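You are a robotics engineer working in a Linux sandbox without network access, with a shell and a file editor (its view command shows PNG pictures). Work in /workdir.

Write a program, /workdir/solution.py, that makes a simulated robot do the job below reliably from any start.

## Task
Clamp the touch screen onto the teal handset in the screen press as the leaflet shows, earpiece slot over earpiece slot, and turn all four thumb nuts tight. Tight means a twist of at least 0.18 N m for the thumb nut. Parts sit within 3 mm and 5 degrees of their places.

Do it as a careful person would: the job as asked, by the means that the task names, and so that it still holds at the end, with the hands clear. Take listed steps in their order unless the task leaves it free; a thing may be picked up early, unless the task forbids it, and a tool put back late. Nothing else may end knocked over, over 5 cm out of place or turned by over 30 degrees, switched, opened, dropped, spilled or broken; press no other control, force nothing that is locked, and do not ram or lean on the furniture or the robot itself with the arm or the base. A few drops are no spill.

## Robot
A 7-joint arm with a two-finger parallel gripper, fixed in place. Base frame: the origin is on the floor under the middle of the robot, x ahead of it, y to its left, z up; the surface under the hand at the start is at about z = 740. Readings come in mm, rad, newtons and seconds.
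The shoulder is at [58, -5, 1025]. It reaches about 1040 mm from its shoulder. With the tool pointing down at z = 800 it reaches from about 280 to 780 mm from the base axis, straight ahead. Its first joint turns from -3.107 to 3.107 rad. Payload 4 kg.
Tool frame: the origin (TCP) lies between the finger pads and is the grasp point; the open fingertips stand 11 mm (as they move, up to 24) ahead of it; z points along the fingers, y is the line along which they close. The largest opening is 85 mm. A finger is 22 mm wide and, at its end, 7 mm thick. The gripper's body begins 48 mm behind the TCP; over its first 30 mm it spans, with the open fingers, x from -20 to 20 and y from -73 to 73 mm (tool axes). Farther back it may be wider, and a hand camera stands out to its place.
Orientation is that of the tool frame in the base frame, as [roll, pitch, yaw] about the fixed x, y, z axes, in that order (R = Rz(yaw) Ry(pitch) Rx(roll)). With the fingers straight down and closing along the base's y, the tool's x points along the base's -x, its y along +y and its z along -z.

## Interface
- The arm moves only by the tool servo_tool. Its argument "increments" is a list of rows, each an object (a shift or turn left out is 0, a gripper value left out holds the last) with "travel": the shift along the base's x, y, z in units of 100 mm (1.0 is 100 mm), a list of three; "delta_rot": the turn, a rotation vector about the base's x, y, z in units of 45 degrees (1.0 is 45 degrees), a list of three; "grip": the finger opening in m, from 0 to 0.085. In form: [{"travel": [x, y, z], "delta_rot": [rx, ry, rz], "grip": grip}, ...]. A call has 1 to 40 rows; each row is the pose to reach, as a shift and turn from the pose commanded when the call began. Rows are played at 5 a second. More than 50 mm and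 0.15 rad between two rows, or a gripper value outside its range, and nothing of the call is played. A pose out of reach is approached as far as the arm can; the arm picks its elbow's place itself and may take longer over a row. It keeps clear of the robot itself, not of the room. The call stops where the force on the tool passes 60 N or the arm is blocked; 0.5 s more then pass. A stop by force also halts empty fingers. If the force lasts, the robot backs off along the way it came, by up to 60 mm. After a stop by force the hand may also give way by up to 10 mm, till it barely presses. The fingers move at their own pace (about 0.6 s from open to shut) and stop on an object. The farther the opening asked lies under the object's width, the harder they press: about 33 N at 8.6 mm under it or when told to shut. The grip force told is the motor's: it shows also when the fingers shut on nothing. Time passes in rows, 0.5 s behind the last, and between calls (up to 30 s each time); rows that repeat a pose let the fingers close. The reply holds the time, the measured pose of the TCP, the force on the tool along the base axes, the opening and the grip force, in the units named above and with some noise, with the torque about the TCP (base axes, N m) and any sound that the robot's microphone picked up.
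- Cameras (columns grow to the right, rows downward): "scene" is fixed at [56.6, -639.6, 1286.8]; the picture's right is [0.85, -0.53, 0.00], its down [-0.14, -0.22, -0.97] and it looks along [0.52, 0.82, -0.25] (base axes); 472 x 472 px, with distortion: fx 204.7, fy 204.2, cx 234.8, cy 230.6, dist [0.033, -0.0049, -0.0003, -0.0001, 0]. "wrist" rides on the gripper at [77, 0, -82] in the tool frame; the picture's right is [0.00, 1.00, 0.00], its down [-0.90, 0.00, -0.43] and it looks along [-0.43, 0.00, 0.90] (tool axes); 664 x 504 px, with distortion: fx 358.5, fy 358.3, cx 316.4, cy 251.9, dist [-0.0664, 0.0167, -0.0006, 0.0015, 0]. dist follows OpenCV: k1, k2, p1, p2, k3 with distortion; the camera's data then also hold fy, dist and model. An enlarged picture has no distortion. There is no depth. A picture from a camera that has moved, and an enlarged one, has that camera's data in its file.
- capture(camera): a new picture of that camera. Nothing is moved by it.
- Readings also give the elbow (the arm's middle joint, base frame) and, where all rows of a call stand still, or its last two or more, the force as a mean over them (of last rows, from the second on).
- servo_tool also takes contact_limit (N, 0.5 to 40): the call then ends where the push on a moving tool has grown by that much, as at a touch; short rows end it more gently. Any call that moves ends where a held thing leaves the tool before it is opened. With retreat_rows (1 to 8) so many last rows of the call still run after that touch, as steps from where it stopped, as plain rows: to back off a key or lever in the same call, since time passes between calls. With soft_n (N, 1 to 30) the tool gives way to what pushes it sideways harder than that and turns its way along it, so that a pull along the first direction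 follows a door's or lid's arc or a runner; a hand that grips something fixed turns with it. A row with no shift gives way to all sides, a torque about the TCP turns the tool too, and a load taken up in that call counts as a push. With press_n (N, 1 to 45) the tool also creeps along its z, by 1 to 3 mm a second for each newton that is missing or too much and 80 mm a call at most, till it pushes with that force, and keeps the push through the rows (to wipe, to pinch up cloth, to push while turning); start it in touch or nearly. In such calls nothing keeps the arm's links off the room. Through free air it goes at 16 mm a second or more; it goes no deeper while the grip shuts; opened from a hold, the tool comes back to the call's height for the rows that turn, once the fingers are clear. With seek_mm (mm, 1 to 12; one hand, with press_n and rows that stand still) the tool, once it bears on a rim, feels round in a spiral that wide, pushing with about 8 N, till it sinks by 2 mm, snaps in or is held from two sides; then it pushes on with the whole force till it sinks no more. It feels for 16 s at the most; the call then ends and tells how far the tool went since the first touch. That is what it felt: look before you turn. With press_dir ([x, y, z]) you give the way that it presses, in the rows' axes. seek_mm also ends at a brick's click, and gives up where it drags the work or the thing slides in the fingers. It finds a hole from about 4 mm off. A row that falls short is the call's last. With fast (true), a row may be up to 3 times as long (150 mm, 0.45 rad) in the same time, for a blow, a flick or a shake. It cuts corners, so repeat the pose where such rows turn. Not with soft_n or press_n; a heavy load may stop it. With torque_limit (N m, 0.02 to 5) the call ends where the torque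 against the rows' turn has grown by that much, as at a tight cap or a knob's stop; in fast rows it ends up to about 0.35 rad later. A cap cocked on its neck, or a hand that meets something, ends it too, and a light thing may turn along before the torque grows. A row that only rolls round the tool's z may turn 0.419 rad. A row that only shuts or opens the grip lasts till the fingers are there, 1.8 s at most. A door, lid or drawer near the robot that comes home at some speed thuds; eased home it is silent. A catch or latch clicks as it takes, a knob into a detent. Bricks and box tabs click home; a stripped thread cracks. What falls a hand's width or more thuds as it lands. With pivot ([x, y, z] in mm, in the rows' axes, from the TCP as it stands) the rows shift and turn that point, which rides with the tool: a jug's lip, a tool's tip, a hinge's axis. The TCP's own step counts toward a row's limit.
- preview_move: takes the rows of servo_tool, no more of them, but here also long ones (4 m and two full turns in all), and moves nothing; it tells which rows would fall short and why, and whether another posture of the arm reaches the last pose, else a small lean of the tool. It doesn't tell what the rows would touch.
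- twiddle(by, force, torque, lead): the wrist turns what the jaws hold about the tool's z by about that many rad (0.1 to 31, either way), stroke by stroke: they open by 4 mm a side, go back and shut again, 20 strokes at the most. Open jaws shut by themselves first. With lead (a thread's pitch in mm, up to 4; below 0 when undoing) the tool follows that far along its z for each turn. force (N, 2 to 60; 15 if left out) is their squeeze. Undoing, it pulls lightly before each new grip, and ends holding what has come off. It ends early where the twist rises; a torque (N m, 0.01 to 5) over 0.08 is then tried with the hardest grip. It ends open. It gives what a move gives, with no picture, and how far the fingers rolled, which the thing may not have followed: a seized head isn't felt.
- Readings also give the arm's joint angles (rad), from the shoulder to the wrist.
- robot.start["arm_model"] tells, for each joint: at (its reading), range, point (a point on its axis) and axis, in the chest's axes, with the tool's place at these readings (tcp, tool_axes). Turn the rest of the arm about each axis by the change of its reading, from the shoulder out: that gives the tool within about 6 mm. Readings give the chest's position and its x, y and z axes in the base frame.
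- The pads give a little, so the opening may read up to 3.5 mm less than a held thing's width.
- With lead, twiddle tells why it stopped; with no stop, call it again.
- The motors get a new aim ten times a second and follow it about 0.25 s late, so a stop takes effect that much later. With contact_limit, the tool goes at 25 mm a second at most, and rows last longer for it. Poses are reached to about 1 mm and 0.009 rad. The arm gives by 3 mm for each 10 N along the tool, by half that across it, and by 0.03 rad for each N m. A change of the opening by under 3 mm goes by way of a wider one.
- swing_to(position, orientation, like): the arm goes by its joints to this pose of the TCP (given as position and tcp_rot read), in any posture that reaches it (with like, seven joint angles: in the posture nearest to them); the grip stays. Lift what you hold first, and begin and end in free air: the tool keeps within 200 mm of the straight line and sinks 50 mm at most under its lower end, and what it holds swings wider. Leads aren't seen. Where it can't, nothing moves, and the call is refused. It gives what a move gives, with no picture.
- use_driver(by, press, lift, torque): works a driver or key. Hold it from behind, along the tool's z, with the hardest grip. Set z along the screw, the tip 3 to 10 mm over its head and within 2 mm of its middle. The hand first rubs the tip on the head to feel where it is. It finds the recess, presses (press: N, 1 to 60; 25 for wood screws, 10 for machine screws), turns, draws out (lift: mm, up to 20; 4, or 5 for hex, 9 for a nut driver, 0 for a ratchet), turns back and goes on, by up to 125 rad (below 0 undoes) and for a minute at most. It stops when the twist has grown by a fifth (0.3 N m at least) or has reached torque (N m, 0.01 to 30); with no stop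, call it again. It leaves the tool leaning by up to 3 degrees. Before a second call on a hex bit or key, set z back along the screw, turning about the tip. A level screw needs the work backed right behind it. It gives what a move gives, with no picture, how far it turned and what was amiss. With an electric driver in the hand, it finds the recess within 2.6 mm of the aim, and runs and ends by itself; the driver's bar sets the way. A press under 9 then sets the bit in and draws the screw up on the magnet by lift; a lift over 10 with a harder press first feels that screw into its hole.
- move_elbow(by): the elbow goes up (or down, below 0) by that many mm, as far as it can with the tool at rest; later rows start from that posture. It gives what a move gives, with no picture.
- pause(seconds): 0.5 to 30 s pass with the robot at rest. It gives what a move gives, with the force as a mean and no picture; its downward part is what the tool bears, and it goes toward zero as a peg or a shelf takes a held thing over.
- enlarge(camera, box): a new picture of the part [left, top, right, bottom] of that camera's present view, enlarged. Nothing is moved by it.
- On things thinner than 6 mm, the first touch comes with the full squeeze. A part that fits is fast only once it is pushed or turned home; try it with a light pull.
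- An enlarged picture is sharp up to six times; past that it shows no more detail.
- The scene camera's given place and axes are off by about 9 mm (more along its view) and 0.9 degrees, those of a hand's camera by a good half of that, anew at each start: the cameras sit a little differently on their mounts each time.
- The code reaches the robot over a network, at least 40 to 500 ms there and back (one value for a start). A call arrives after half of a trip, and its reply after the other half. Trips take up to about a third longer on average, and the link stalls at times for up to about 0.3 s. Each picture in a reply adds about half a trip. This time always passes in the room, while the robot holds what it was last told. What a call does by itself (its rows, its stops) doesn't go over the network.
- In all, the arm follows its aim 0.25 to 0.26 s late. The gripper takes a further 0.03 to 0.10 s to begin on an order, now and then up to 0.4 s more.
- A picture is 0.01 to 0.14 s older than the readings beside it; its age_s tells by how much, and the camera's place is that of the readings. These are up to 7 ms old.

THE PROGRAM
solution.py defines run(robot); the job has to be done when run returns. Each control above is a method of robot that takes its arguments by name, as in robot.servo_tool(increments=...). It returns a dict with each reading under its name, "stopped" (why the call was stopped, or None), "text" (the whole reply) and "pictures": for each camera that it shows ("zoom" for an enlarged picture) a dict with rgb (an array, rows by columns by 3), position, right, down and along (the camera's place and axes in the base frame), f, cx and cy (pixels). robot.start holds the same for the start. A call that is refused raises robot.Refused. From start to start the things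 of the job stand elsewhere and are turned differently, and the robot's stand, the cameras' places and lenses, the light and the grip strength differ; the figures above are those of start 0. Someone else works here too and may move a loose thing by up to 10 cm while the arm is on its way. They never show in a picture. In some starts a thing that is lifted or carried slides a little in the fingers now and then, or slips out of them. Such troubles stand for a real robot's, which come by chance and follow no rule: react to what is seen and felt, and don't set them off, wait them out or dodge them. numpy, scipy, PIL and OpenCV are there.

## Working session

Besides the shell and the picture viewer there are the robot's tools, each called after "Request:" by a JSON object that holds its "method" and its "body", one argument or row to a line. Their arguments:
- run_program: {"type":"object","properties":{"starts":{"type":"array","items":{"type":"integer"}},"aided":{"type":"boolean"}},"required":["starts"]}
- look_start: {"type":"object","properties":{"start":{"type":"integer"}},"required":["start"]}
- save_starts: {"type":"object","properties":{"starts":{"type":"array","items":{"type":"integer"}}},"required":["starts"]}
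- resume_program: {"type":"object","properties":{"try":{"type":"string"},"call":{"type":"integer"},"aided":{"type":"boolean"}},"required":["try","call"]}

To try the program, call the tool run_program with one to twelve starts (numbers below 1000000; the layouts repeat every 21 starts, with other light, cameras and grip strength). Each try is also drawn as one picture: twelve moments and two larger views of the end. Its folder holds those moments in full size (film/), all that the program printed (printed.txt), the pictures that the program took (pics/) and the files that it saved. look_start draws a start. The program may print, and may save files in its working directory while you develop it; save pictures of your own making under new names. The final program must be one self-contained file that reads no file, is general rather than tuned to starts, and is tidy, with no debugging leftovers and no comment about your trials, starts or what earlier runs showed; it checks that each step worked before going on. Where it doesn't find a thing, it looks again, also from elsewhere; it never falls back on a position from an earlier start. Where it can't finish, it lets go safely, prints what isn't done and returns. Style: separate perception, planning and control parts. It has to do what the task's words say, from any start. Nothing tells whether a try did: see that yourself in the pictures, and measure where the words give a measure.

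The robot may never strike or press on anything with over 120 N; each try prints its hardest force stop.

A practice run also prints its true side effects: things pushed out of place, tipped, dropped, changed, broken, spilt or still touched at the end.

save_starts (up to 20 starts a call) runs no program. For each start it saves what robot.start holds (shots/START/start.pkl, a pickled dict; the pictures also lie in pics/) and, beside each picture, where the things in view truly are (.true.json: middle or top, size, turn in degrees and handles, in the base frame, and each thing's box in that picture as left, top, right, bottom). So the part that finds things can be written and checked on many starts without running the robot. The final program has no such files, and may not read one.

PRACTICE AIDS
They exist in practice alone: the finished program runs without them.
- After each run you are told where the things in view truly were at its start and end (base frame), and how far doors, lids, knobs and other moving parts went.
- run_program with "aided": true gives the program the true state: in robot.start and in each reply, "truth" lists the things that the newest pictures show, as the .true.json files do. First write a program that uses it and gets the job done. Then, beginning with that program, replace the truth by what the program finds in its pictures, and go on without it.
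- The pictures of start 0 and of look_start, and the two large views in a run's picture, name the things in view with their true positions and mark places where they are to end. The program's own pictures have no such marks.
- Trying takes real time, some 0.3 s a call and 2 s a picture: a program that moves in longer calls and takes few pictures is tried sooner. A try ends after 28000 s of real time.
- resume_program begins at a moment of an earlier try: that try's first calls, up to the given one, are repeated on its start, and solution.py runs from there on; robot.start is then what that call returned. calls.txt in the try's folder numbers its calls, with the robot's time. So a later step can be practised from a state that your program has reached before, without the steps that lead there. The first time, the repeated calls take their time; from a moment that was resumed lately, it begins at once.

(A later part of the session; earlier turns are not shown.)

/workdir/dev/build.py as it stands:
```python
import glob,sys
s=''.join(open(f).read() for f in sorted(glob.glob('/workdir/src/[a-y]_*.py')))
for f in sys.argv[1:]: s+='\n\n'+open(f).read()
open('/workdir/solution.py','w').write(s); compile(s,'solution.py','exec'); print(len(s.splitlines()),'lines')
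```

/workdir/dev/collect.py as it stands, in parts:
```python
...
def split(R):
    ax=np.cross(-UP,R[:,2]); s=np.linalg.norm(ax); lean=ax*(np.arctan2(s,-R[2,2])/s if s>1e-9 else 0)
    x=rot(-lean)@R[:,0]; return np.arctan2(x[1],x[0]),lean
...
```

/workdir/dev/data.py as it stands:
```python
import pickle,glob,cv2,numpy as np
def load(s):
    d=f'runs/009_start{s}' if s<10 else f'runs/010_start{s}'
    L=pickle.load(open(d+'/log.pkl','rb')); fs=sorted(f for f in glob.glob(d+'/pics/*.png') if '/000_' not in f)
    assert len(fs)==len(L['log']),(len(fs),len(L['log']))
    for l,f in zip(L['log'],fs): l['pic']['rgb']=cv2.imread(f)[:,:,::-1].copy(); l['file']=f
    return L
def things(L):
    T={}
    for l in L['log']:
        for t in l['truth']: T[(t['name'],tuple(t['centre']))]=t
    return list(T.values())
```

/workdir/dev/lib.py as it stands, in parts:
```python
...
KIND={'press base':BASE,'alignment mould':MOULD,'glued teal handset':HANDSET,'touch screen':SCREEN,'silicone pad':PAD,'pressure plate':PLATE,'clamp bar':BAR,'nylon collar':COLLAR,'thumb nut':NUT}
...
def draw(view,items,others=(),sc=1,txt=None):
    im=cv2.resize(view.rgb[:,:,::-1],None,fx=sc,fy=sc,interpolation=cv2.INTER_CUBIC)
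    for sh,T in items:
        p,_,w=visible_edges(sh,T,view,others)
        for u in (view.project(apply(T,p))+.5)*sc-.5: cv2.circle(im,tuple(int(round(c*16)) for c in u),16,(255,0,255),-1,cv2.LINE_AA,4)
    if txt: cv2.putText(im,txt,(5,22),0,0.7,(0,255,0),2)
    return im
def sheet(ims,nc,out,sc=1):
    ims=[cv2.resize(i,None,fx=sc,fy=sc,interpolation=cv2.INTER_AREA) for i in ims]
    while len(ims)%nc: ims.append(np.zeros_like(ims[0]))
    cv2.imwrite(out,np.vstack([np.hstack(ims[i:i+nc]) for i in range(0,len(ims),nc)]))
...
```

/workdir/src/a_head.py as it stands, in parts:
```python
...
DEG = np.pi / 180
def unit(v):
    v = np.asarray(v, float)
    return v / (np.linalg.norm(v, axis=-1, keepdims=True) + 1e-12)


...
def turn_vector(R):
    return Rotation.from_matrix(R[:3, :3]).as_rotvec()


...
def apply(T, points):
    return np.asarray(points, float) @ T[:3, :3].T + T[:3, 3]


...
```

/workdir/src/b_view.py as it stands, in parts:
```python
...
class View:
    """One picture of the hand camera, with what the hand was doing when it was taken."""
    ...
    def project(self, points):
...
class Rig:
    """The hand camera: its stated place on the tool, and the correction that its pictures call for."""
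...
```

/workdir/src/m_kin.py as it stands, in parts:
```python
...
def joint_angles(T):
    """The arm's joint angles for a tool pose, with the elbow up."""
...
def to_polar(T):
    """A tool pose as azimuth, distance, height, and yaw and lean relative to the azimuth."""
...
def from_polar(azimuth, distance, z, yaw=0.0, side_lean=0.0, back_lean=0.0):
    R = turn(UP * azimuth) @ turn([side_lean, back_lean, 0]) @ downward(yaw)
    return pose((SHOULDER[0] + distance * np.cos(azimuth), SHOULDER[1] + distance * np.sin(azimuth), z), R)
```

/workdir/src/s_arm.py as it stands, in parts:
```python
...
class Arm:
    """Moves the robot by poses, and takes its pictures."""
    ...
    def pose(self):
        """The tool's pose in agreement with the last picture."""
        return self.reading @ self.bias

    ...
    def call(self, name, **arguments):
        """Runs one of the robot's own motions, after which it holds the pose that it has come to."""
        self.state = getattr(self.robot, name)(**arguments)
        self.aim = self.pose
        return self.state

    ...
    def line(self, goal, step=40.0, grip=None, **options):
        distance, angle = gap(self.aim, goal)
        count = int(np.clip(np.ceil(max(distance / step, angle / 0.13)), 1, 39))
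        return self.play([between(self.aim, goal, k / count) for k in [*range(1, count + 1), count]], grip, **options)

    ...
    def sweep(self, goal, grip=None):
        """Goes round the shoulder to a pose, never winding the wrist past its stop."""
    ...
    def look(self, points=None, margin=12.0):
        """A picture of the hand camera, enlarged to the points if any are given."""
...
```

```bash
cd /workdir; cut -c1-200 runs/011_start2/printed.txt | head -170
```

```text
base seen [387.71 456.99 740.19   0.09  -0.05 134.12] sup 0.56
mould seen [655.33 268.47 746.47   0.35   0.16 123.1 ] sup 0.54
  hover [-0.21 -0.4   0.58  0.01 -0.31 -0.03] sup 0.47
  err [-0.3   0.04 -0.06 -0.06  0.12  0.  ]
  settled [-0.3   0.04 -0.06 -0.06  0.12  0.  ]
    gripped t 23.2 pos [655.48 268.65 769.09] F [ 0.04 -0.29 -0.17] M [0.03, 0.01, 0.0] w 44.0 gf 25.3 None {"joints allow a turn about the tool's z of": [1.92, -4.887]}
  in hand [-0.24  0.05  0.76 -0.13 -0.07  0.01] sup 0.55 369
    over t 33.7 pos [388.05 457.   865.96] F [ 0.5  0.3 -0.5] M [0.0, -0.01, -0.03] w 44.0 gf 25.3 None {"joints allow a turn about the tool's z of": [5.061, -2.269]}
  in hand free [-0.09 -0.05 -0.06 -0.28 -0.14 -0.07] sup 0.63 368
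  in hand [-0.09 -0.04 -0.02 -0.15 -0.14 -0.06] sup 0.63
  base [-0.82 -0.04  0.02  0.06  0.    0.11] sup 0.66 117
  err [ 2.07 -0.18 -0.72 -0.11  0.13 -0.03]
  settled [-0.9  -0.28 -0.84  0.3  -0.16 -0.03]
    entry t 39.2 pos [389.21 455.04 791.79] F [ 0.8  0.8 -0.6] M [0.01, -0.01, 0.0] w 44.0 gf 25.5 None {"joints allow a turn about the tool's z of": [5.236, -2.269]}
    down t 40.7 pos [388.31 456.04 780.29] F [0.5 0.9 0. ] M [-0.1, -0.03, -0.03] w 44.0 gf 25.4 stopped in row 4: the force on the tool changed by as much a {"joints allow a turn about the tool's z o
  short [ 0.44 -0.22 -1.33  0.    0.13 -0.03]
    open t 41.7 pos [388.25 455.96 779.81] F [ 0.02 -0.02  0.02] M [0.02, -0.03, -0.02] w 56.3 gf 0.1 None {"joints allow a turn about the tool's z of": [5.236, -2.269]}
  placed [-0.61 -0.22  2.51 -0.22  0.69 -0.03] sup 0.62
handset seen [ 94.41 593.35 753.88   0.42  -0.16 -53.81] sup 0.64
  hover [ 0.22  0.06  0.17 -0.02 -0.27 -0.07] sup 0.66
  err [-0.48 -0.09  0.57  0.05 -0.27  0.1 ]
  settled [ 0.   -0.24  0.77  0.05 -0.27  0.1 ]
    gripped t 59.8 pos [ 94.6  593.17 771.17] F [ 0.14 -0.06  0.32] M [-0.03, -0.02, -0.03] w 58.0 gf 24.9 None {"joints allow a turn about the tool's z of": [4.363, -2.967]}
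  in hand [ 0.04 -0.29  0.59 -0.17 -0.02 -0.01] sup 0.64 294
    over t 68.8 pos [388.38 456.25 860.1 ] F [-0.6 -0.4 -1.2] M [0.02, -0.01, -0.01] w 58.0 gf 25.0 None {"joints allow a turn about the tool's z of": [1.92, -5.411]}
  in hand free [ 0.12  0.09 -0.2  -0.03 -0.22  0.02] sup 0.66 294
  in hand [ 0.04  0.05 -0.02  0.01 -0.09  0.1 ] sup 0.66
  base [ 0.76  0.18  0.03 -0.03  0.04 -0.04] sup 0.69 204
  err [ 0.34  1.4   0.29 -0.04 -0.15  0.18]
  settled [-0.05 -0.5  -0.22 -0.04 -0.21  0.18]
    entry t 74.3 pos [388.03 457.26 804.57] F [-0.9  0.4 -1.3] M [0.0, -0.01, -0.02] w 58.0 gf 25.6 None {"joints allow a turn about the tool's z of": [1.92, -5.411]}
    down t 76.2 pos [387.93 456.96 782.37] F [ 0.1 -0.2  0.3] M [-0.02, 0.03, 0.0] w 58.0 gf 25.5 stopped in row 6: the force on the tool changed by as much a {"joints allow a turn about the tool's z 
  short [ 0.1  -0.22 -1.02 -0.04 -0.21  0.18]
    open t 77.2 pos [388.2  457.1  782.15] F [-0.1   0.03  0.17] M [0.02, 0.0, 0.0] w 70.5 gf 0.1 None {"joints allow a turn about the tool's z of": [1.92, -5.411]}
  placed [ 0.12 -0.75  0.73 -0.04 -0.27 -0.32] sup 0.68
screen seen [ 27.47 544.71 753.37  -1.45   0.8  -53.89] sup 0.58
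  hover [ 0.48 -0.31  0.05 -0.01 -0.17 -0.04] sup 0.63
  err [ 0.7   0.73 -0.92 -0.12  0.23 -0.06]
  settled [-0.08  0.28 -0.12 -0.12  0.23 -0.06]
    gripped t 93.8 pos [ 26.88 543.44 772.26] F [-0.11 -0.77  0.83] M [-0.02, 0.04, 0.01] w 52.6 gf 0.7 None {"joints allow a turn about the tool's z of": [4.363, -3.316]}
  in hand [-0.65 -2.5  -0.19 -0.   -0.46 -1.09] sup 0.24 169
    over t 101.7 pos [385.88 455.14 861.14] F [ 0.  -0.5 -0.8] M [0.0, 0.0, -0.04] w 52.6 gf 0.1 None {"joints allow a turn about the tool's z of": [1.92, -5.411]}
  in hand free [-1.61  0.17  2.36  0.42 -1.48  0.97] sup 0.19 169
  in hand [-1.57 -0.58  0.01 -0.04  0.04  0.33] sup 0.19
  base [-0.03 -0.25  0.03 -0.    0.03 -0.06] sup 0.68 229
  err [-0.34  1.4   1.5   0.26 -0.42  0.23]
  settled [-0.18  0.28 -0.4  -0.04 -0.02 -0.17]
    entry t 107.2 pos [383.4  456.4  807.41] F [0.  0.3 0.8] M [-0.02, 0.0, 0.01] w 52.6 gf 0.1 None {"joints allow a turn about the tool's z of": [1.92, -5.411]}
    down t 108.8 pos [383.9  456.8  792.01] F [-1.1 -0.2  0. ] M [0.0, -0.01, 0.0] w 52.6 gf 0.5 stopped in row 5: the force on the tool changed by as much a {"joints allow a turn about the tool's z o
  short [-0.1  -0.36 -1.    0.07 -0.02  0.23]
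    open t 109.9 pos [383.84 456.46 791.89] F [-0.03 -0.32  0.33] M [-0.01, -0.01, 0.0] w 70.5 gf 0.0 None {"joints allow a turn about the tool's z of": [1.92, -5.411]}
  placed [-0.11 -0.47 -2.42  0.08 -0.34 -0.31] sup 0.72
pad seen [228.5  690.86 754.49   0.06   0.05 -53.86] sup 0.68
  hover [-0.73  0.28  0.34 -0.04 -1.1  -0.31] sup 0.54
  err [ 0.56 -0.18  0.26 -0.08  0.18 -0.13]
  settled [ 0.49  0.27 -0.64 -0.08  0.18  0.05]
    gripped t 131.2 pos [228.13 692.07 773.98] F [-0.31  0.14 -0.05] M [-0.01, 0.0, 0.03] w 57.9 gf 25.3 None {"joints allow a turn about the tool's z of": [4.014, -2.269]}
  in hand [ 0.12  0.76  0.28  0.02 -1.29 -0.56] sup 0.56 145
    over t 136.9 pos [386.73 456.77 864.11] F [ 0.3 -0.1 -0.6] M [0.0, 0.0, 0.0] w 57.9 gf 25.1 None {"joints allow a turn about the tool's z of": [5.061, -2.269]}
  in hand free [-0.14 -0.46  1.12 -0.02  1.12  0.53] sup 0.69 145
  in hand [ 0.15 -0.71  0.01  0.08  0.19  0.9 ] sup 0.57
  base [ 0.08  0.04  0.03  0.02 -0.19 -0.03] sup 0.59 211
  err [-0.07  0.14 -0.17 -0.3  -0.23  0.06]
  settled [-0.07  0.14 -0.17 -0.3  -0.23  0.06]
    entry t 138.5 pos [387.97 457.45 808.26] F [ 0.3 -0.6 -0.3] M [-0.04, 0.01, 0.02] w 57.9 gf 25.2 None {"joints allow a turn about the tool's z of": [5.061, -2.269]}
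    down t 139.8 pos [387.27 457.35 793.37] F [ 0.6 -0.4  0.4] M [-0.03, -0.05, -0.02] w 57.9 gf 25.2 None {"joints allow a turn about the tool's z of": [5.061, -2.269]}
  short [ 0.29 -0.43  1.74  0.11 -0.06  0.06]
    open t 140.9 pos [387.15 457.75 793.31] F [ 0.1  -0.08  0.18] M [0.03, 0.0, 0.0] w 70.0 gf 0.0 None {"joints allow a turn about the tool's z of": [5.061, -2.269]}
  placed [-0.73  0.04 -1.49 -0.09  0.36 -0.27] sup 0.69
plate seen [161.5  642.26 754.2   -0.17   0.11 -53.86] sup 0.67
  hover [-0.19  0.19  0.48  0.06 -0.45 -0.07] sup 0.71
  err [-0.24 -0.38  0.78  0.36  0.04  0.14]
  settled [-0.77  0.35  0.18 -0.28  0.16  0.08]
    gripped t 159.5 pos [161.98 642.   773.86] F [-0.2  -0.01 -0.13] M [-0.02, 0.06, 0.02] w 57.9 gf 25.5 None {"joints allow a turn about the tool's z of": [4.189, -2.618]}
  in hand [-0.01  0.43  1.06  0.11 -0.12  0.02] sup 0.77 149
    over t 164.9 pos [388.05 456.2  862.71] F [-0.5  0.3 -2.9] M [-0.01, 0.02, 0.0] w 57.9 gf 25.4 None {"joints allow a turn about the tool's z of": [5.061, -2.269]}
  in hand free [-0.08  0.03  0.38 -0.01  0.3  -0.03] sup 0.71 149
  in hand [-0.01 -0.01  0.06  0.01  0.08  0.02] sup 0.68
  base [ 0.43 -0.05  0.01  0.01 -0.12  0.03] sup 0.64 200
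  err [ 1.16 -0.75 -0.48  0.25 -0.07 -0.  ]
  settled [-0.31 -0.09 -0.5  -0.05  0.33 -0.  ]
    entry t 170.3 pos [388.41 456.34 807.43] F [ 0.4  0.6 -1.1] M [0.0, -0.01, 0.01] w 57.9 gf 25.2 None {"joints allow a turn about the tool's z of": [5.061, -2.269]}
    down t 171.5 pos [388.51 456.44 798.13] F [-0.9 -0.4 -1.7] M [-0.03, -0.02, 0.0] w 57.9 gf 25.4 None {"joints allow a turn about the tool's z of": [5.061, -2.269]}
  short [-0.33  0.05  1.81 -0.05 -0.35 -0.01]
    open t 172.6 pos [388.52 456.79 798.26] F [ 0.09 -0.22 -0.46] M [0.0, 0.01, -0.02] w 70.2 gf 0.0 None {"joints allow a turn about the tool's z of": [5.061, -2.269]}
  placed [ 0.24  0.03 -1.6  -0.02  0.22 -0.03] sup 0.79
bar seen [361.41 214.84 745.34   0.07  -1.52 163.25] sup 0.61
  hover [ 0.27  0.03  0.13 -0.01 -0.37  0.02] sup 0.59
  err [ 0.45  0.82  0.25 -0.13 -0.46  0.12]
  settled [-0.23 -0.02  0.06  0.05  0.06  0.12]
    gripped t 188.8 pos [361.73 215.17 771.23] F [ 0.13 -0.07 -0.02] M [0.01, -0.01, 0.02] w 20.1 gf 25.5 None {"joints allow a turn about the tool's z of": [3.316, -5.061]}
  in hand [ 1.13 -0.04  0.3  -0.02 -0.24 -0.5 ] sup 0.64 166
    over t 194.3 pos [363.24 485.51 868.69] F [ 0.1  0.1 -0.4] M [-0.02, 0.05, -0.04] w 20.1 gf 25.4 None {"joints allow a turn about the tool's z of": [3.491, -3.84]}
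  in hand free [-0.59  0.05 -0.35  0.23  0.77  0.17] sup 0.67 165
  in hand [-0.74  0.   -0.04  0.01  0.92  0.17] sup 0.66
  base [-0.54 -0.15  0.15 -0.08  0.14 -0.02] sup 0.58 331
  err [ 1.49  0.71  0.69 -0.06 -0.03 -0.13]
  settled [ 0.18 -0.98 -0.09 -0.06  0.09 -0.13]
    entry t 199.6 pos [361.4  485.41 847.28] F [ 0.5  0.1 -0.5] M [0.01, -0.01, -0.01] w 20.1 gf 25.5 None {"joints allow a turn about the tool's z of": [3.491, -3.84]}
    down t 201.7 pos [362.   484.11 814.88] F [-0.3  0.  -0.3] M [0.0, 0.01, -0.01] w 20.1 gf 25.3 None {"joints allow a turn about the tool's z of": [3.491, -3.84]}
  short [-0.28  0.38  1.31 -0.06  0.09 -0.13]
    open t 202.8 pos [361.87 484.01 814.66] F [ 0.08  0.07 -0.3 ] M [-0.03, 0.01, 0.01] w 32.2 gf 0.0 None {"joints allow a turn about the tool's z of": [3.491, -3.84]}
  placed [ 0.41  0.23 -0.64 -0.31  1.56  0.22] sup 0.63
bar seen [230.06 346.12 741.12   0.1   -0.9  116.45] sup 0.69
  hover [-0.27  0.    0.07 -0.03  0.17  0.02] sup 0.58
  err [-0.61 -1.04 -0.64  0.11 -0.08 -0.02]
  settled [ 0.06 -0.37  0.06  0.11 -0.14  0.04]
    gripped t 220.4 pos [229.82 345.67 766.02] F [ 0.26  0.02 -0.06] M [0.0, -0.02, 0.01] w 20.0 gf 25.7 None {"joints allow a turn about the tool's z of": [5.061, -3.316]}
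  in hand [ 0.57  0.41  0.58 -0.13  0.43 -0.01] sup 0.58 166
    over t 225.7 pos [414.89 428.37 869.19] F [ 0.9 -0.2 -0.2] M [-0.01, 0.0, 0.02] w 20.0 gf 25.7 None {"joints allow a turn about the tool's z of": [3.665, -3.84]}
  in hand free [ 0.28  0.13  0.64  0.67 -0.52 -0.02] sup 0.73 166
  in hand [ 0.    0.01  0.04  0.08 -0.09 -0.03] sup 0.71
  base [-0.13 -0.4   0.06  0.16 -0.02 -0.01] sup 0.58 288
  err [-0.87  0.61  0.46 -0.09  0.27  0.14]
  settled [-0.1   0.25  0.46  0.09 -0.01  0.25]
    entry t 230.9 pos [414.72 429.25 846.28] F [-0.2  0.2 -0.7] M [0.03, 0.06, 0.0] w 20.0 gf 25.3 None {"joints allow a turn about the tool's z of": [3.665, -3.84]}
    down t 233.1 pos [414.22 429.15 813.68] F [-0.6  0.2 -0.9] M [-0.02, 0.01, 0.02] w 20.0 gf 25.5 None {"joints allow a turn about the tool's z of": [3.665, -3.84]}
  short [-0.53 -0.02  2.06  0.2  -0.13 -0.38]
    open t 234.2 pos [414.43 429.31 814.42] F [-0.06  0.14 -0.25] M [0.03, 0.0, 0.01] w 32.3 gf 0.0 None {"joints allow a turn about the tool's z of": [3.665, -3.84]}
  placed [ 0.29  0.25 -1.91 -0.04 -0.94  0.38] sup 0.61
collar seen [359.18 114.57 740.95   1.21   1.76  82.58] sup 0.64
  hover [-0.34  0.17  0.08  0.28  0.13  0.62] sup 0.60
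  err [-0.01 -0.14 -0.56  0.03 -0.02 -0.2 ]
  settled [ 0.21 -0.15  0.34 -0.02 -0.02 -0.26]
    gripped t 252.9 pos [359.1  114.49 765.4 ] F [ 0.05  0.01 -0.09] M [-0.02, 0.01, 0.01] w 17.6 gf 25.2 None {"joints allow a turn about the tool's z of": [4.363, -4.189]}
  in hand [-0.01  0.15  0.1   0.84  0.48  0.08] sup 0.52 108
    over t 259.0 pos [324.3  448.54 869.96] F [-0.2  0.6  0.6] M [0.0, -0.02, 0.01] w 17.6 gf 24.5 None {"joints allow a turn about the tool's z of": [3.84, -3.84]}
  in hand free [ 1.03 -1.74  2.36 -0.72 -0.8   0.37] sup 0.66 109
  in hand [-0.   -0.1   0.02  0.11  0.09  0.4 ] sup 0.59
  base [-0.12  0.59  0.05 -0.04 -0.02 -0.04] sup 0.63 253
  err [-0.31  0.3  -0.98 -0.15  0.2   0.04]
  settled [ 0.13 -0.09 -0.07 -0.44 -0.2   0.22]
    entry t 264.3 pos [324.23 447.9  846.9 ] F [-0.5 -0.1  0.3] M [-0.04, -0.02, 0.04] w 17.6 gf 25.3 None {"joints allow a turn about the tool's z of": [3.84, -3.84]}
    down t 265.4 pos [324.23 447.9  842.8 ] F [0.4 0.3 0.2] M [0.0, 0.03, 0.03] w 17.6 gf 25.1 stopped in row 3: the force on the tool changed by as much a {"joints allow a turn about the tool's z of"
  short [  0.4   -0.13 -14.97  -0.44  -0.2    0.16]
    open t 266.5 pos [323.71 447.8  842.63] F [-0.24 -0.19 -0.08] M [-0.04, 0.0, 0.0] w 29.7 gf 0.0 None {"joints allow a turn about the tool's z of": [3.84, -3.84]}
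  placed [ 0.86 -1.06 -0.24  0.17 -0.73  0.34] sup 0.73
nut seen [ 277.78  196.65  741.19   -3.26    4.69 -133.15] sup 0.64
  hover [ 0.38  0.88  0.06 -0.06 -0.3   1.36] sup 0.67
  err [-1.63  0.33 -0.03  0.35  0.32  0.02]
  settled [-0.21  0.27  0.37 -0.06  0.04  0.02]
    gripped t 284.0 pos [278.43 195.44 765.69] F [0.14 0.02 0.34] M [0.02, 0.04, -0.01] w 28.4 gf 33.3 None {"joints allow a turn about the tool's z of": [4.538, -4.189]}
  in hand [-0.05  0.13  0.18 -0.33 -0.52 -0.17] sup 0.62 148
    over t 289.3 pos [324.49 448.81 869.31] F [0.4 0.1 0.3] M [-0.01, 0.01, 0.03] w 28.4 gf 33.5 None {"joints allow a turn about the tool's z of": [4.014, -3.491]}
  in hand free [ 2.28  0.2  -2.18  0.02 -0.77 -2.07] sup 0.67 147
  in hand [ 0.18  0.34 -0.01 -0.2   0.36 -2.04] sup 0.63
  base [ 0.58 -0.2   0.04 -0.03  0.03 -0.05] sup 0.60 234
  err [ 1.42 -0.2   0.74  0.13 -0.14 -0.31]
  settled [-0.27  0.02  0.04 -0.33  0.03  0.21]
    entry t 293.7 pos [323.68 448.17 846.83] F [-0.7  0.9 -0.7] M [-0.01, 0.01, 0.04] w 28.4 gf 33.4 None {"joints allow a turn about the tool's z of": [4.189, -3.491]}
    down t 294.8 pos [322.98 449.17 843.83] F [-0.4 -0.4  0.2] M [-0.01, -0.01, 0.0] w 28.4 gf 33.6 stopped in row 3: the force on the tool changed by as much a {"joints allow a turn about the tool's 
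  short [ 0.55 -0.84 -6.97 -0.33  0.03  0.21]
    twiddle t 316.8 pos [323.47 447.88 843.05] F [0.11 0.21 0.04] M [0.01, -0.01, 0.04] w 41.7 gf 0.1 None {'fingers rolled': 6.283, 'strokes': 3}
clock: 316.8
position: [323.2, 448.0, 843.2]
tcp_rot: [-3.135, 0.005, -1.812]
ft_force: [-0.4, 0.2, -0.5]
mean force: [0.11, 0.21, 0.04]
torque: [0.01, -0.01, 0.04]
width: 41.7
gripper_force: 0.1
joint angles: [1.395, 0.754, 0.6, 1.557, -0.48, 0.976, -2.463]
elbow: [117.8, 284.3, 1326.5]
chest position: [-0.2, -0.1, 1024.9]
chest axes: [[1.0, 0.0, 0.0], [0.0, 1.0, 0.0], [0.0, 0.0, 1.0]]
fingers rolled: 6.283
strokes: 3
    twiddle t 388.8 pos [322.39 448.88 841.01] F [ 0.07 -0.03  0.02] M [-0.03, -0.03, 0.02] w 41.7 gf 0.1 None {'fingers rolled': 16.406, 'strokes': 6}
clock: 388.8
position: [323.2, 448.6, 841.2]
```

View /workdir/runs/011_start2/film.png

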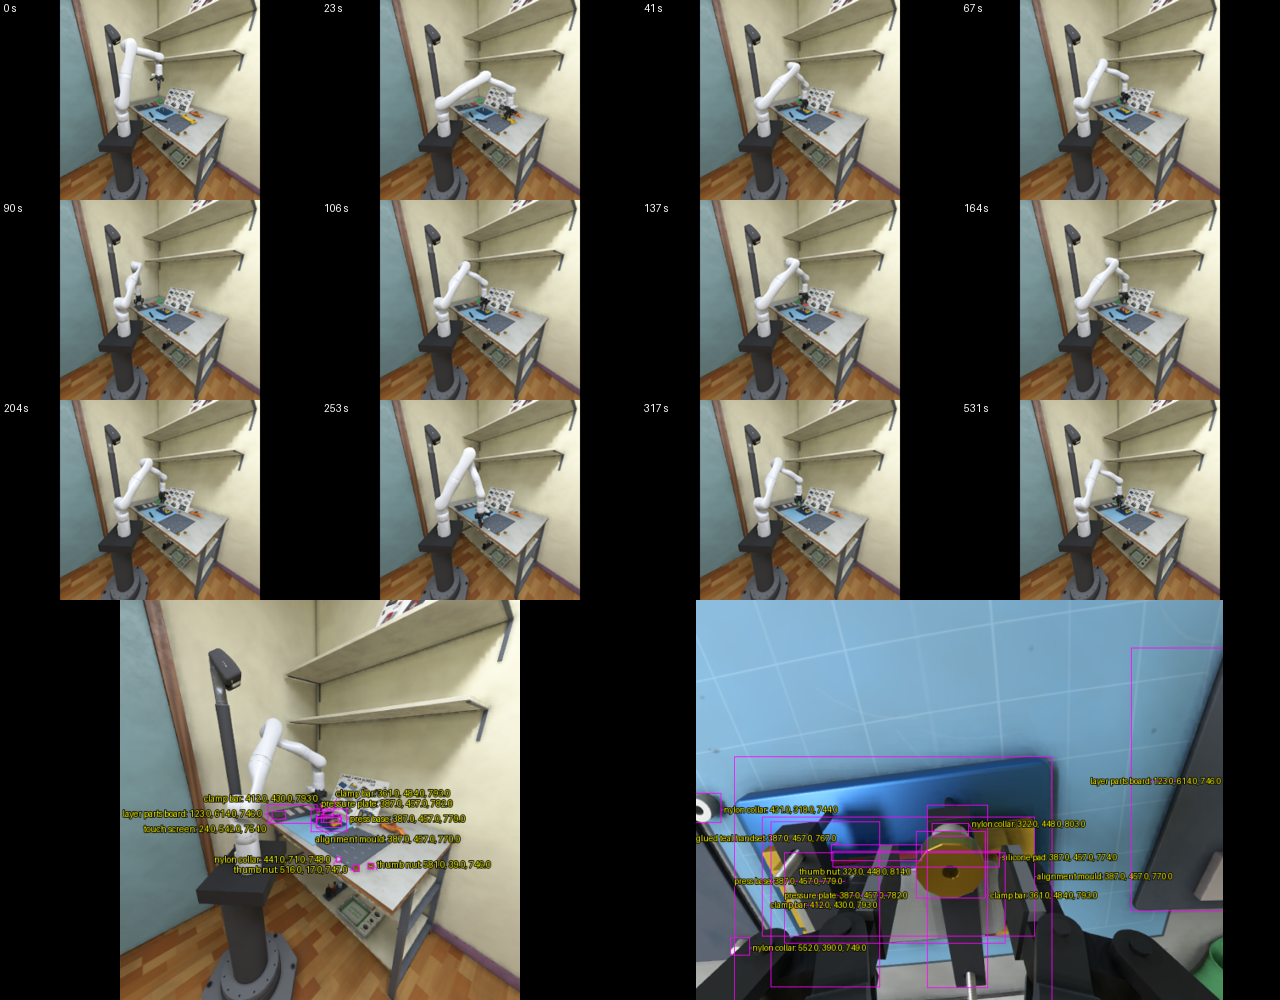

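```bash
cd /workdir && cat > dev/show.py <<'E'
from lib import *
SH={s.name:s for s in KIND.values()}
def runviews(d):
    M=pickle.load(open(d+'/views.pkl','rb')); fs=sorted((f for f in glob.glob(d+'/pics/*.png') if '/000_' not in f),key=lambda f:int(os.path.basename(f).split('_')[0])); V=[]
    fs=fs[-len(M):] if len(fs)>len(M) and os.environ.get('TAIL') else fs
    for m,f in zip(M,fs):
        v=View(dict(rgb=cv2.imread(f)[:,:,::-1].copy(),f=m['focal'][0],fy=m['focal'][1],cx=m['centre'][0],cy=m['centre'][1],dist=m['dist'],position=m['reported'][:3,3],right=m['reported'][:3,0],down=m['reported'][:3,1],along=m['reported'][:3,2]),m['opening'],Rig(m['mount'],m['corr']))
        v.tag=m['tag']; v.items=[(SH[n],T) for n,T in m['items']]; v.file=f; V.append(v)
    return V
def fingers(im,v):
    for s in v.fingers:
        cv2.polylines(im,[cv2.convexHull(v.project(apply(v.tool,s.corners)).astype(np.int32))],True,(0,255,255),1)
    return im
if __name__=='__main__':
    V=runviews(sys.argv[1])
    if len(sys.argv)==2:
        print([(i,v.tag) for i,v in enumerate(V)])
    else:
        idx=eval(sys.argv[2]); nc=int(sys.argv[3]) if len(sys.argv)>3 else 3
        sheet([fingers(draw(V[i],V[i].items,txt=f'{i} {V[i].tag}'),V[i]) for i in idx],nc,'view/a.png',min(1,2.9/nc))
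E
python3 dev/show.py runs/011_start2; python3 dev/show.py runs/011_start2 "[12,13,14,16,17,20,21,22,24]"
```

```text
[(0, 'inspect base'), (1, 'inspect base'), (2, 'inspect mould'), (3, 'inspect mould'), (4, 'hover'), (5, 'gripped'), (6, 'held'), (7, 'base'), (8, 'down'), (9, 'placed'), (10, 'inspect handset'), (11, 'inspect handset'), (12, 'hover'), (13, 'gripped'), (14, 'held'), (15, 'base'), (16, 'down'), (17, 'placed'), (18, 'inspect screen'), (19, 'inspect screen'), (20, 'hover'), (21, 'gripped'), (22, 'held'), (23, 'base'), (24, 'down'), (25, 'placed'), (26, 'inspect pad'), (27, 'inspect pad'), (28, 'hover'), (29, 'gripped'), (30, 'held'), (31, 'base'), (32, 'down'), (33, 'placed'), (34, 'inspect plate'), (35, 'inspect plate'), (36, 'hover'), (37, 'gripped'), (38, 'held'), (39, 'base'), (40, 'down'), (41, 'placed'), (42, 'inspect bar'), (43, 'inspect bar'), (44, 'hover'), (45, 'gripped'), (46, 'held'), (47, 'base'), (48, 'down'), (49, 'placed'), (50, 'inspect bar'), (51, 'inspect bar'), (52, 'hover'), (53, 'gripped'), (54, 'held'), (55, 'base'), (56, 'down'), (57, 'placed'), (58, 'inspect collar'), (59, 'inspect collar'), (60, 'hover'), (61, 'gripped'), (62, 'held'), (63, 'base'), (64, 'down'), (65, 'placed'), (66, 'inspect nut'), (67, 'inspect nut'), (68, 'hover'), (69, 'gripped'), (70, 'held'), (71, 'base'), (72, 'down'), (73, 'tw'), (74, 'tw'), (75, 'tw'), (76, 'tw')]
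```

View /workdir/view/a.png

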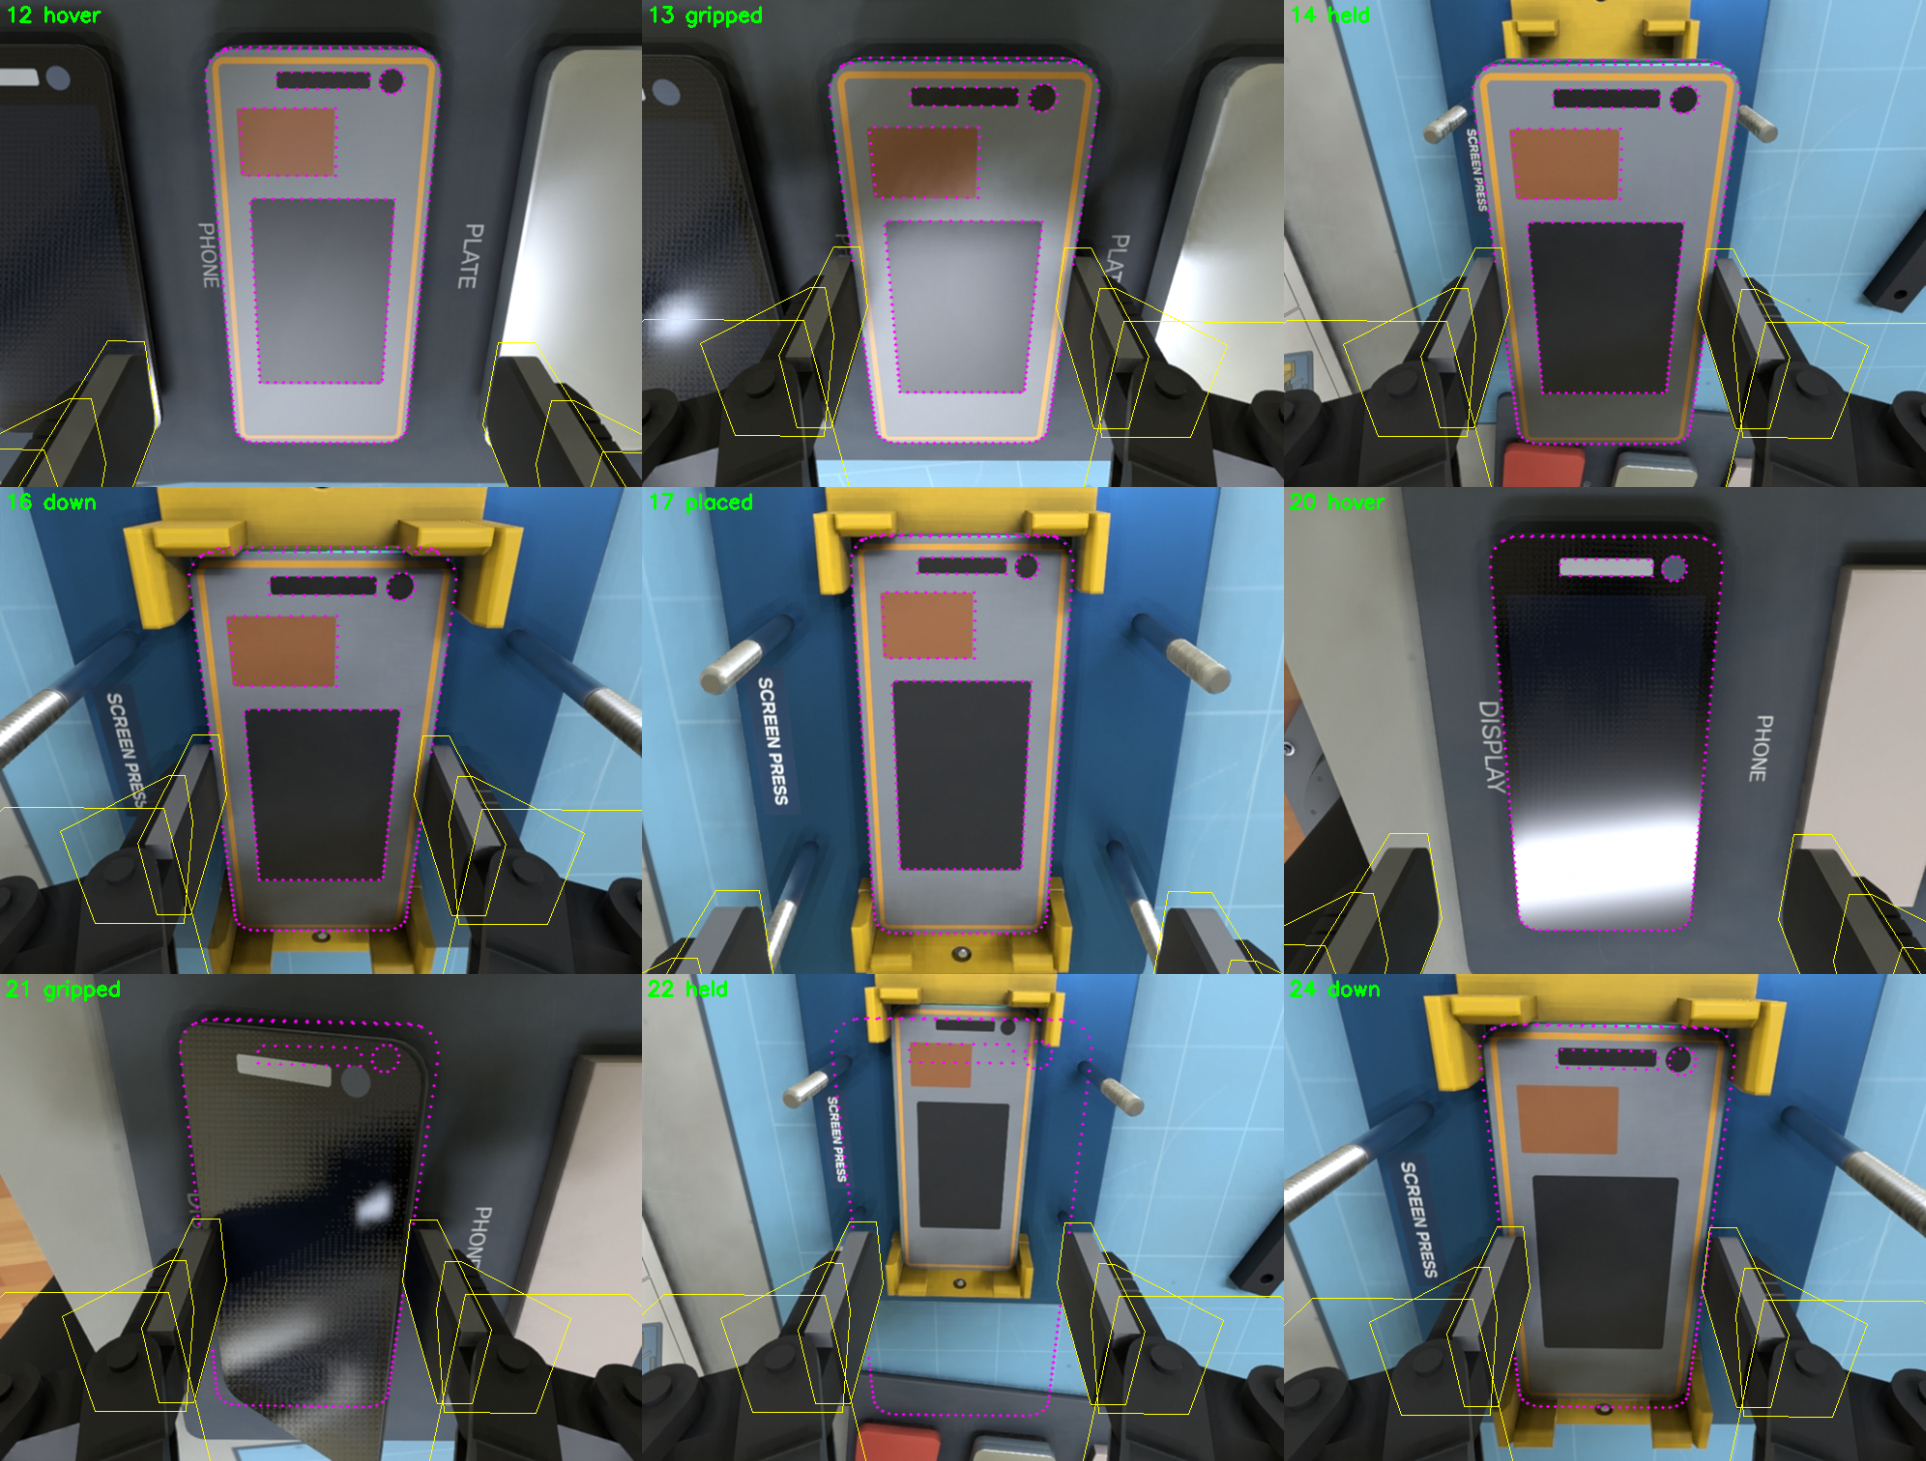

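```bash
cd /workdir && python3 dev/show.py runs/011_start2 "[6,7,9,30,38,41,46,47,49,62,63,64,65,70,71,72,73,74,75,76]" 4; cat runs/011_start2/calls.txt | cut -c1-110 | grep -n -E "twiddle|^ *(2[5-7][0-9])" | tail -32; ls -la --time-style=full-iso runs/011_start2/pics | sed -n '4p;8p;$p'; ls -la --time-style=full-iso solution.py runs/011_start2
```

```text
250:250 276.3 s enlarge
251:251 277.4 s servo_tool
252:252 279.0 s servo_tool
253:253 280.0 s servo_tool
254:254 281.0 s servo_tool
255:255 281.9 s servo_tool
256:256 283.0 s servo_tool
257:257 284.0 s servo_tool
258:258 284.1 s enlarge
259:259 285.6 s servo_tool
260:260 288.4 s servo_tool
261:261 289.3 s servo_tool
262:262 289.4 s enlarge
263:263 289.6 s enlarge
264:264 290.7 s servo_tool
265:265 291.7 s servo_tool
266:266 292.7 s servo_tool
267:267 293.7 s servo_tool
268:268 294.8 s servo_tool
269:269 295.0 s enlarge
270:270 316.8 s twiddle
271:271 316.9 s enlarge
272:272 388.8 s twiddle
273:273 388.8 s enlarge
274:274 459.8 s twiddle
275:275 459.9 s enlarge
276:276 531.1 s twiddle
277:277 531.2 s enlarge
-rw-r--r-- 1 agent agent    274 1970-01-01 00:00:00.000000000 +0000 000_scene.json
-rw-r--r-- 1 agent agent    200 1970-01-01 00:00:00.000000000 +0000 002_zoom.json
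-rw-r--r-- 1 agent agent 368457 1970-01-01 00:00:00.000000000 +0000 316_zoom.png
-rw-r--r-- 1 agent agent 36323 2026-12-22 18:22:39.619429214 +0000 solution.py

runs/011_start2:
total 1144
drwxr-xr-x  4 agent agent    4096 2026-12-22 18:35:43.261817784 +0000 .
drwxr-xr-x 33 agent agent    4096 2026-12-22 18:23:12.241851511 +0000 ..
-rw-r--r--  1 agent agent    5934 1970-01-01 00:00:00.000000000 +0000 calls.txt
drwxr-xr-x  2 agent agent    4096 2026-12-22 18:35:43.241817785 +0000 film
-rw-r--r--  1 agent agent 1047144 1970-01-01 00:00:00.000000000 +0000 film.png
drwxr-xr-x  2 agent agent    4096 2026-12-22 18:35:17.859530446 +0000 pics
-rw-r--r--  1 agent agent   16583 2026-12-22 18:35:16.093819004 +0000 printed.txt
-rw-r--r--  1 agent agent   36323 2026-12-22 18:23:12.245804444 +0000 solution.py
-rw-r--r--  1 agent agent   40842 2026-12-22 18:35:17.876566010 +0000 views.pkl
```

View /workdir/view/a.png

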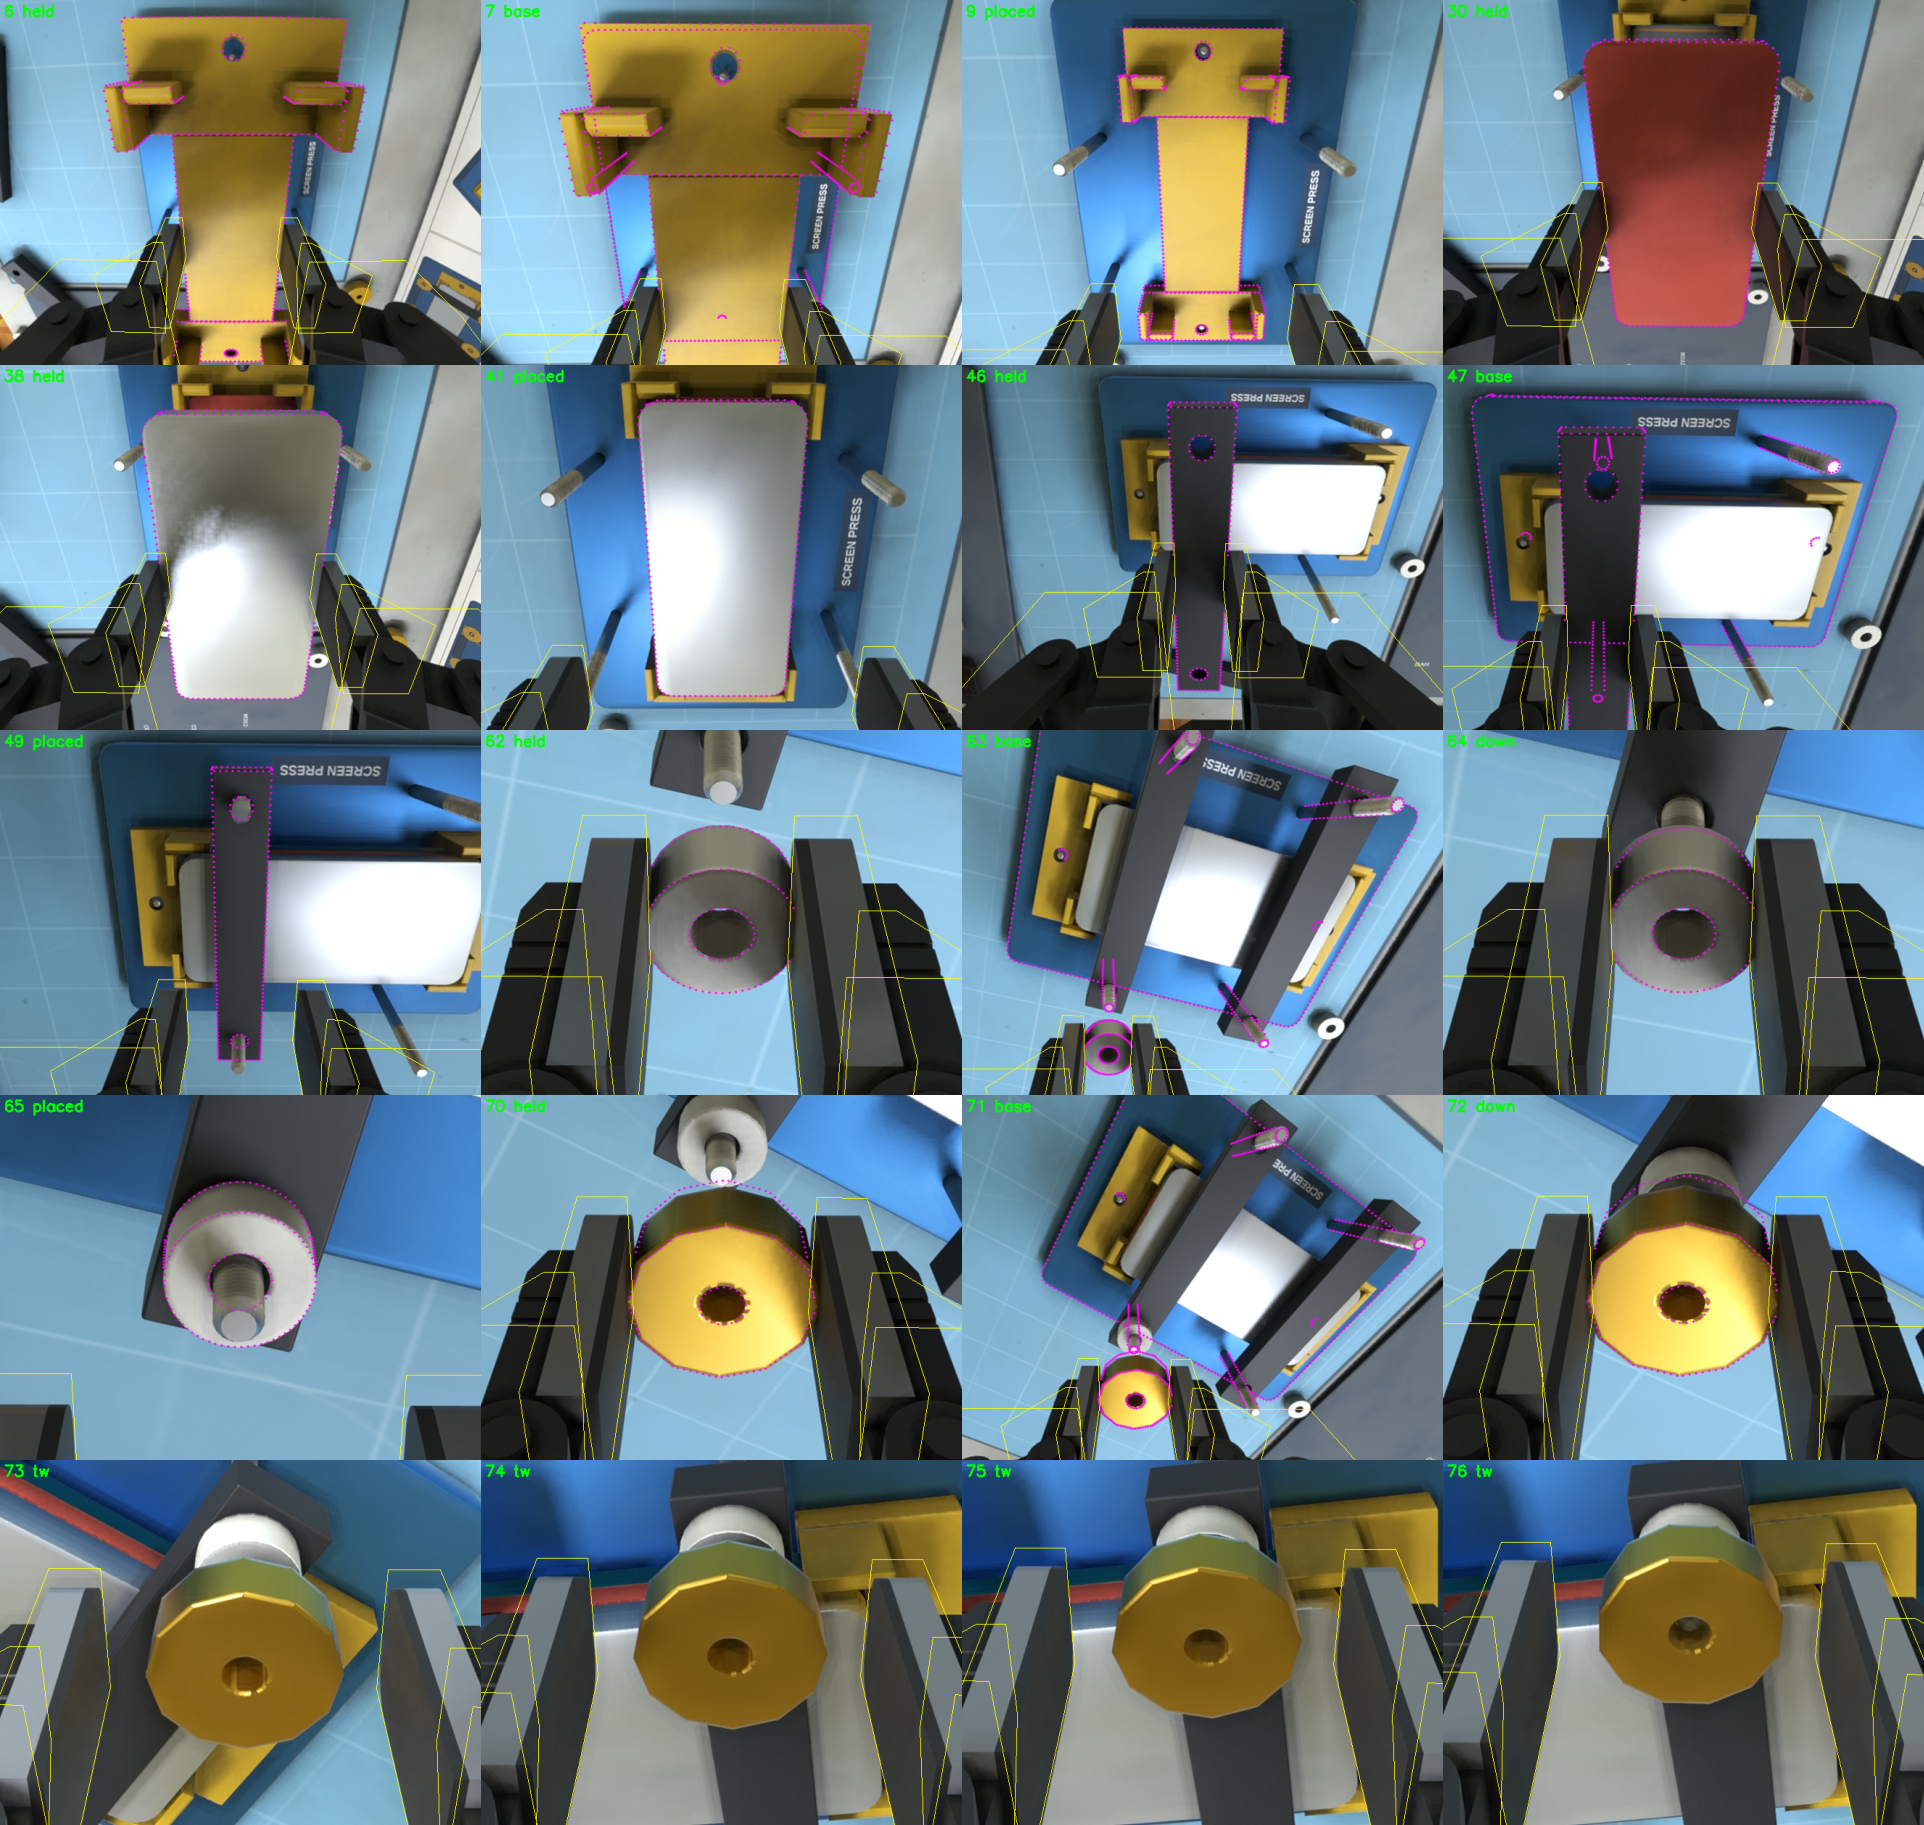

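```bash
cd /workdir && cat > dev/dbg.py <<'E'
import pickle
np.set_printoptions(suppress=True,precision=2,linewidth=170)
def vec(T): return np.r_[T[:3,3],turn_vector(T)/DEG]
VIEWS=[]
def corners(sh,T): return apply(T,np.vstack([s.corners for s in sh.solids]))
def shot(a,items,tag):
    v=a.look(np.vstack([corners(*i) for i in items]) if items else None)
    v.tag=tag; v.reading=a.reading; VIEWS.append(v); return v
def dump():
    pickle.dump([dict(tag=v.tag,reading=v.reading,focal=v.focal,centre=v.centre,dist=v.dist,reported=v.reported,opening=v.opening,mount=v.rig.mount,corr=v.rig.correction,items=[(s.name,T) for s,T in getattr(v,'items',[])]) for v in VIEWS],open('views.pkl','wb'))
E
cat > dev/x2.py <<'E'
def run(robot):
    a=Arm(robot); r=np.radians
    c=to_polar(a.pose); j=a.state['joint angles']
    if j[1]<0 or abs(j[2])>1.6:
        G=from_polar(c[0],450,1050,r(110)); a.line(from_polar(c[0],450,1050,c[3])); a.line(G)
        a.call('swing_to',position=G[:3,3].tolist(),orientation=Rotation.from_matrix(G[:3,:3]).as_euler('xyz').tolist(),like=joint_angles(G).tolist())
    for az in (0,21,42,63,84,103):
        a.sweep(from_polar(r(az),530,1000,r(100))); shot(a,None,'A')
    for az in (92,75,58,41,24,7,-10):
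        a.sweep(from_polar(r(az),650,970,0,0,-r(32))); shot(a,None,'B')
    for k,az in enumerate((-20,0,20,40,60,80)):
        a.sweep(from_polar(r(az),500,890,r(-100))); shot(a,None,'C')
    P=from_polar(r(40),520,745)[:3,3]; cam=a.rig.mount
    for yaw,side,back in ((-90,0,0),(-90,-25,0),(-30,20,-20),(30,-20,-20),(90,25,0),(120,0,0),(120,-20,0),(0,0,0)):
        R=from_polar(r(40),520,0,r(yaw),r(side),r(back))[:3,:3]; ray=R@unit(cam[:3,2]-0.2*cam[:3,1])
        H=875+(R@cam[:3,3])[2]-P[2]; a.sweep(pose(P+ray*H/ray[2]-R@cam[:3,3],R)); shot(a,None,'O')
    dump()
E
python3 dev/build.py dev/dbg.py dev/x2.py
```

```text
713 lines
```

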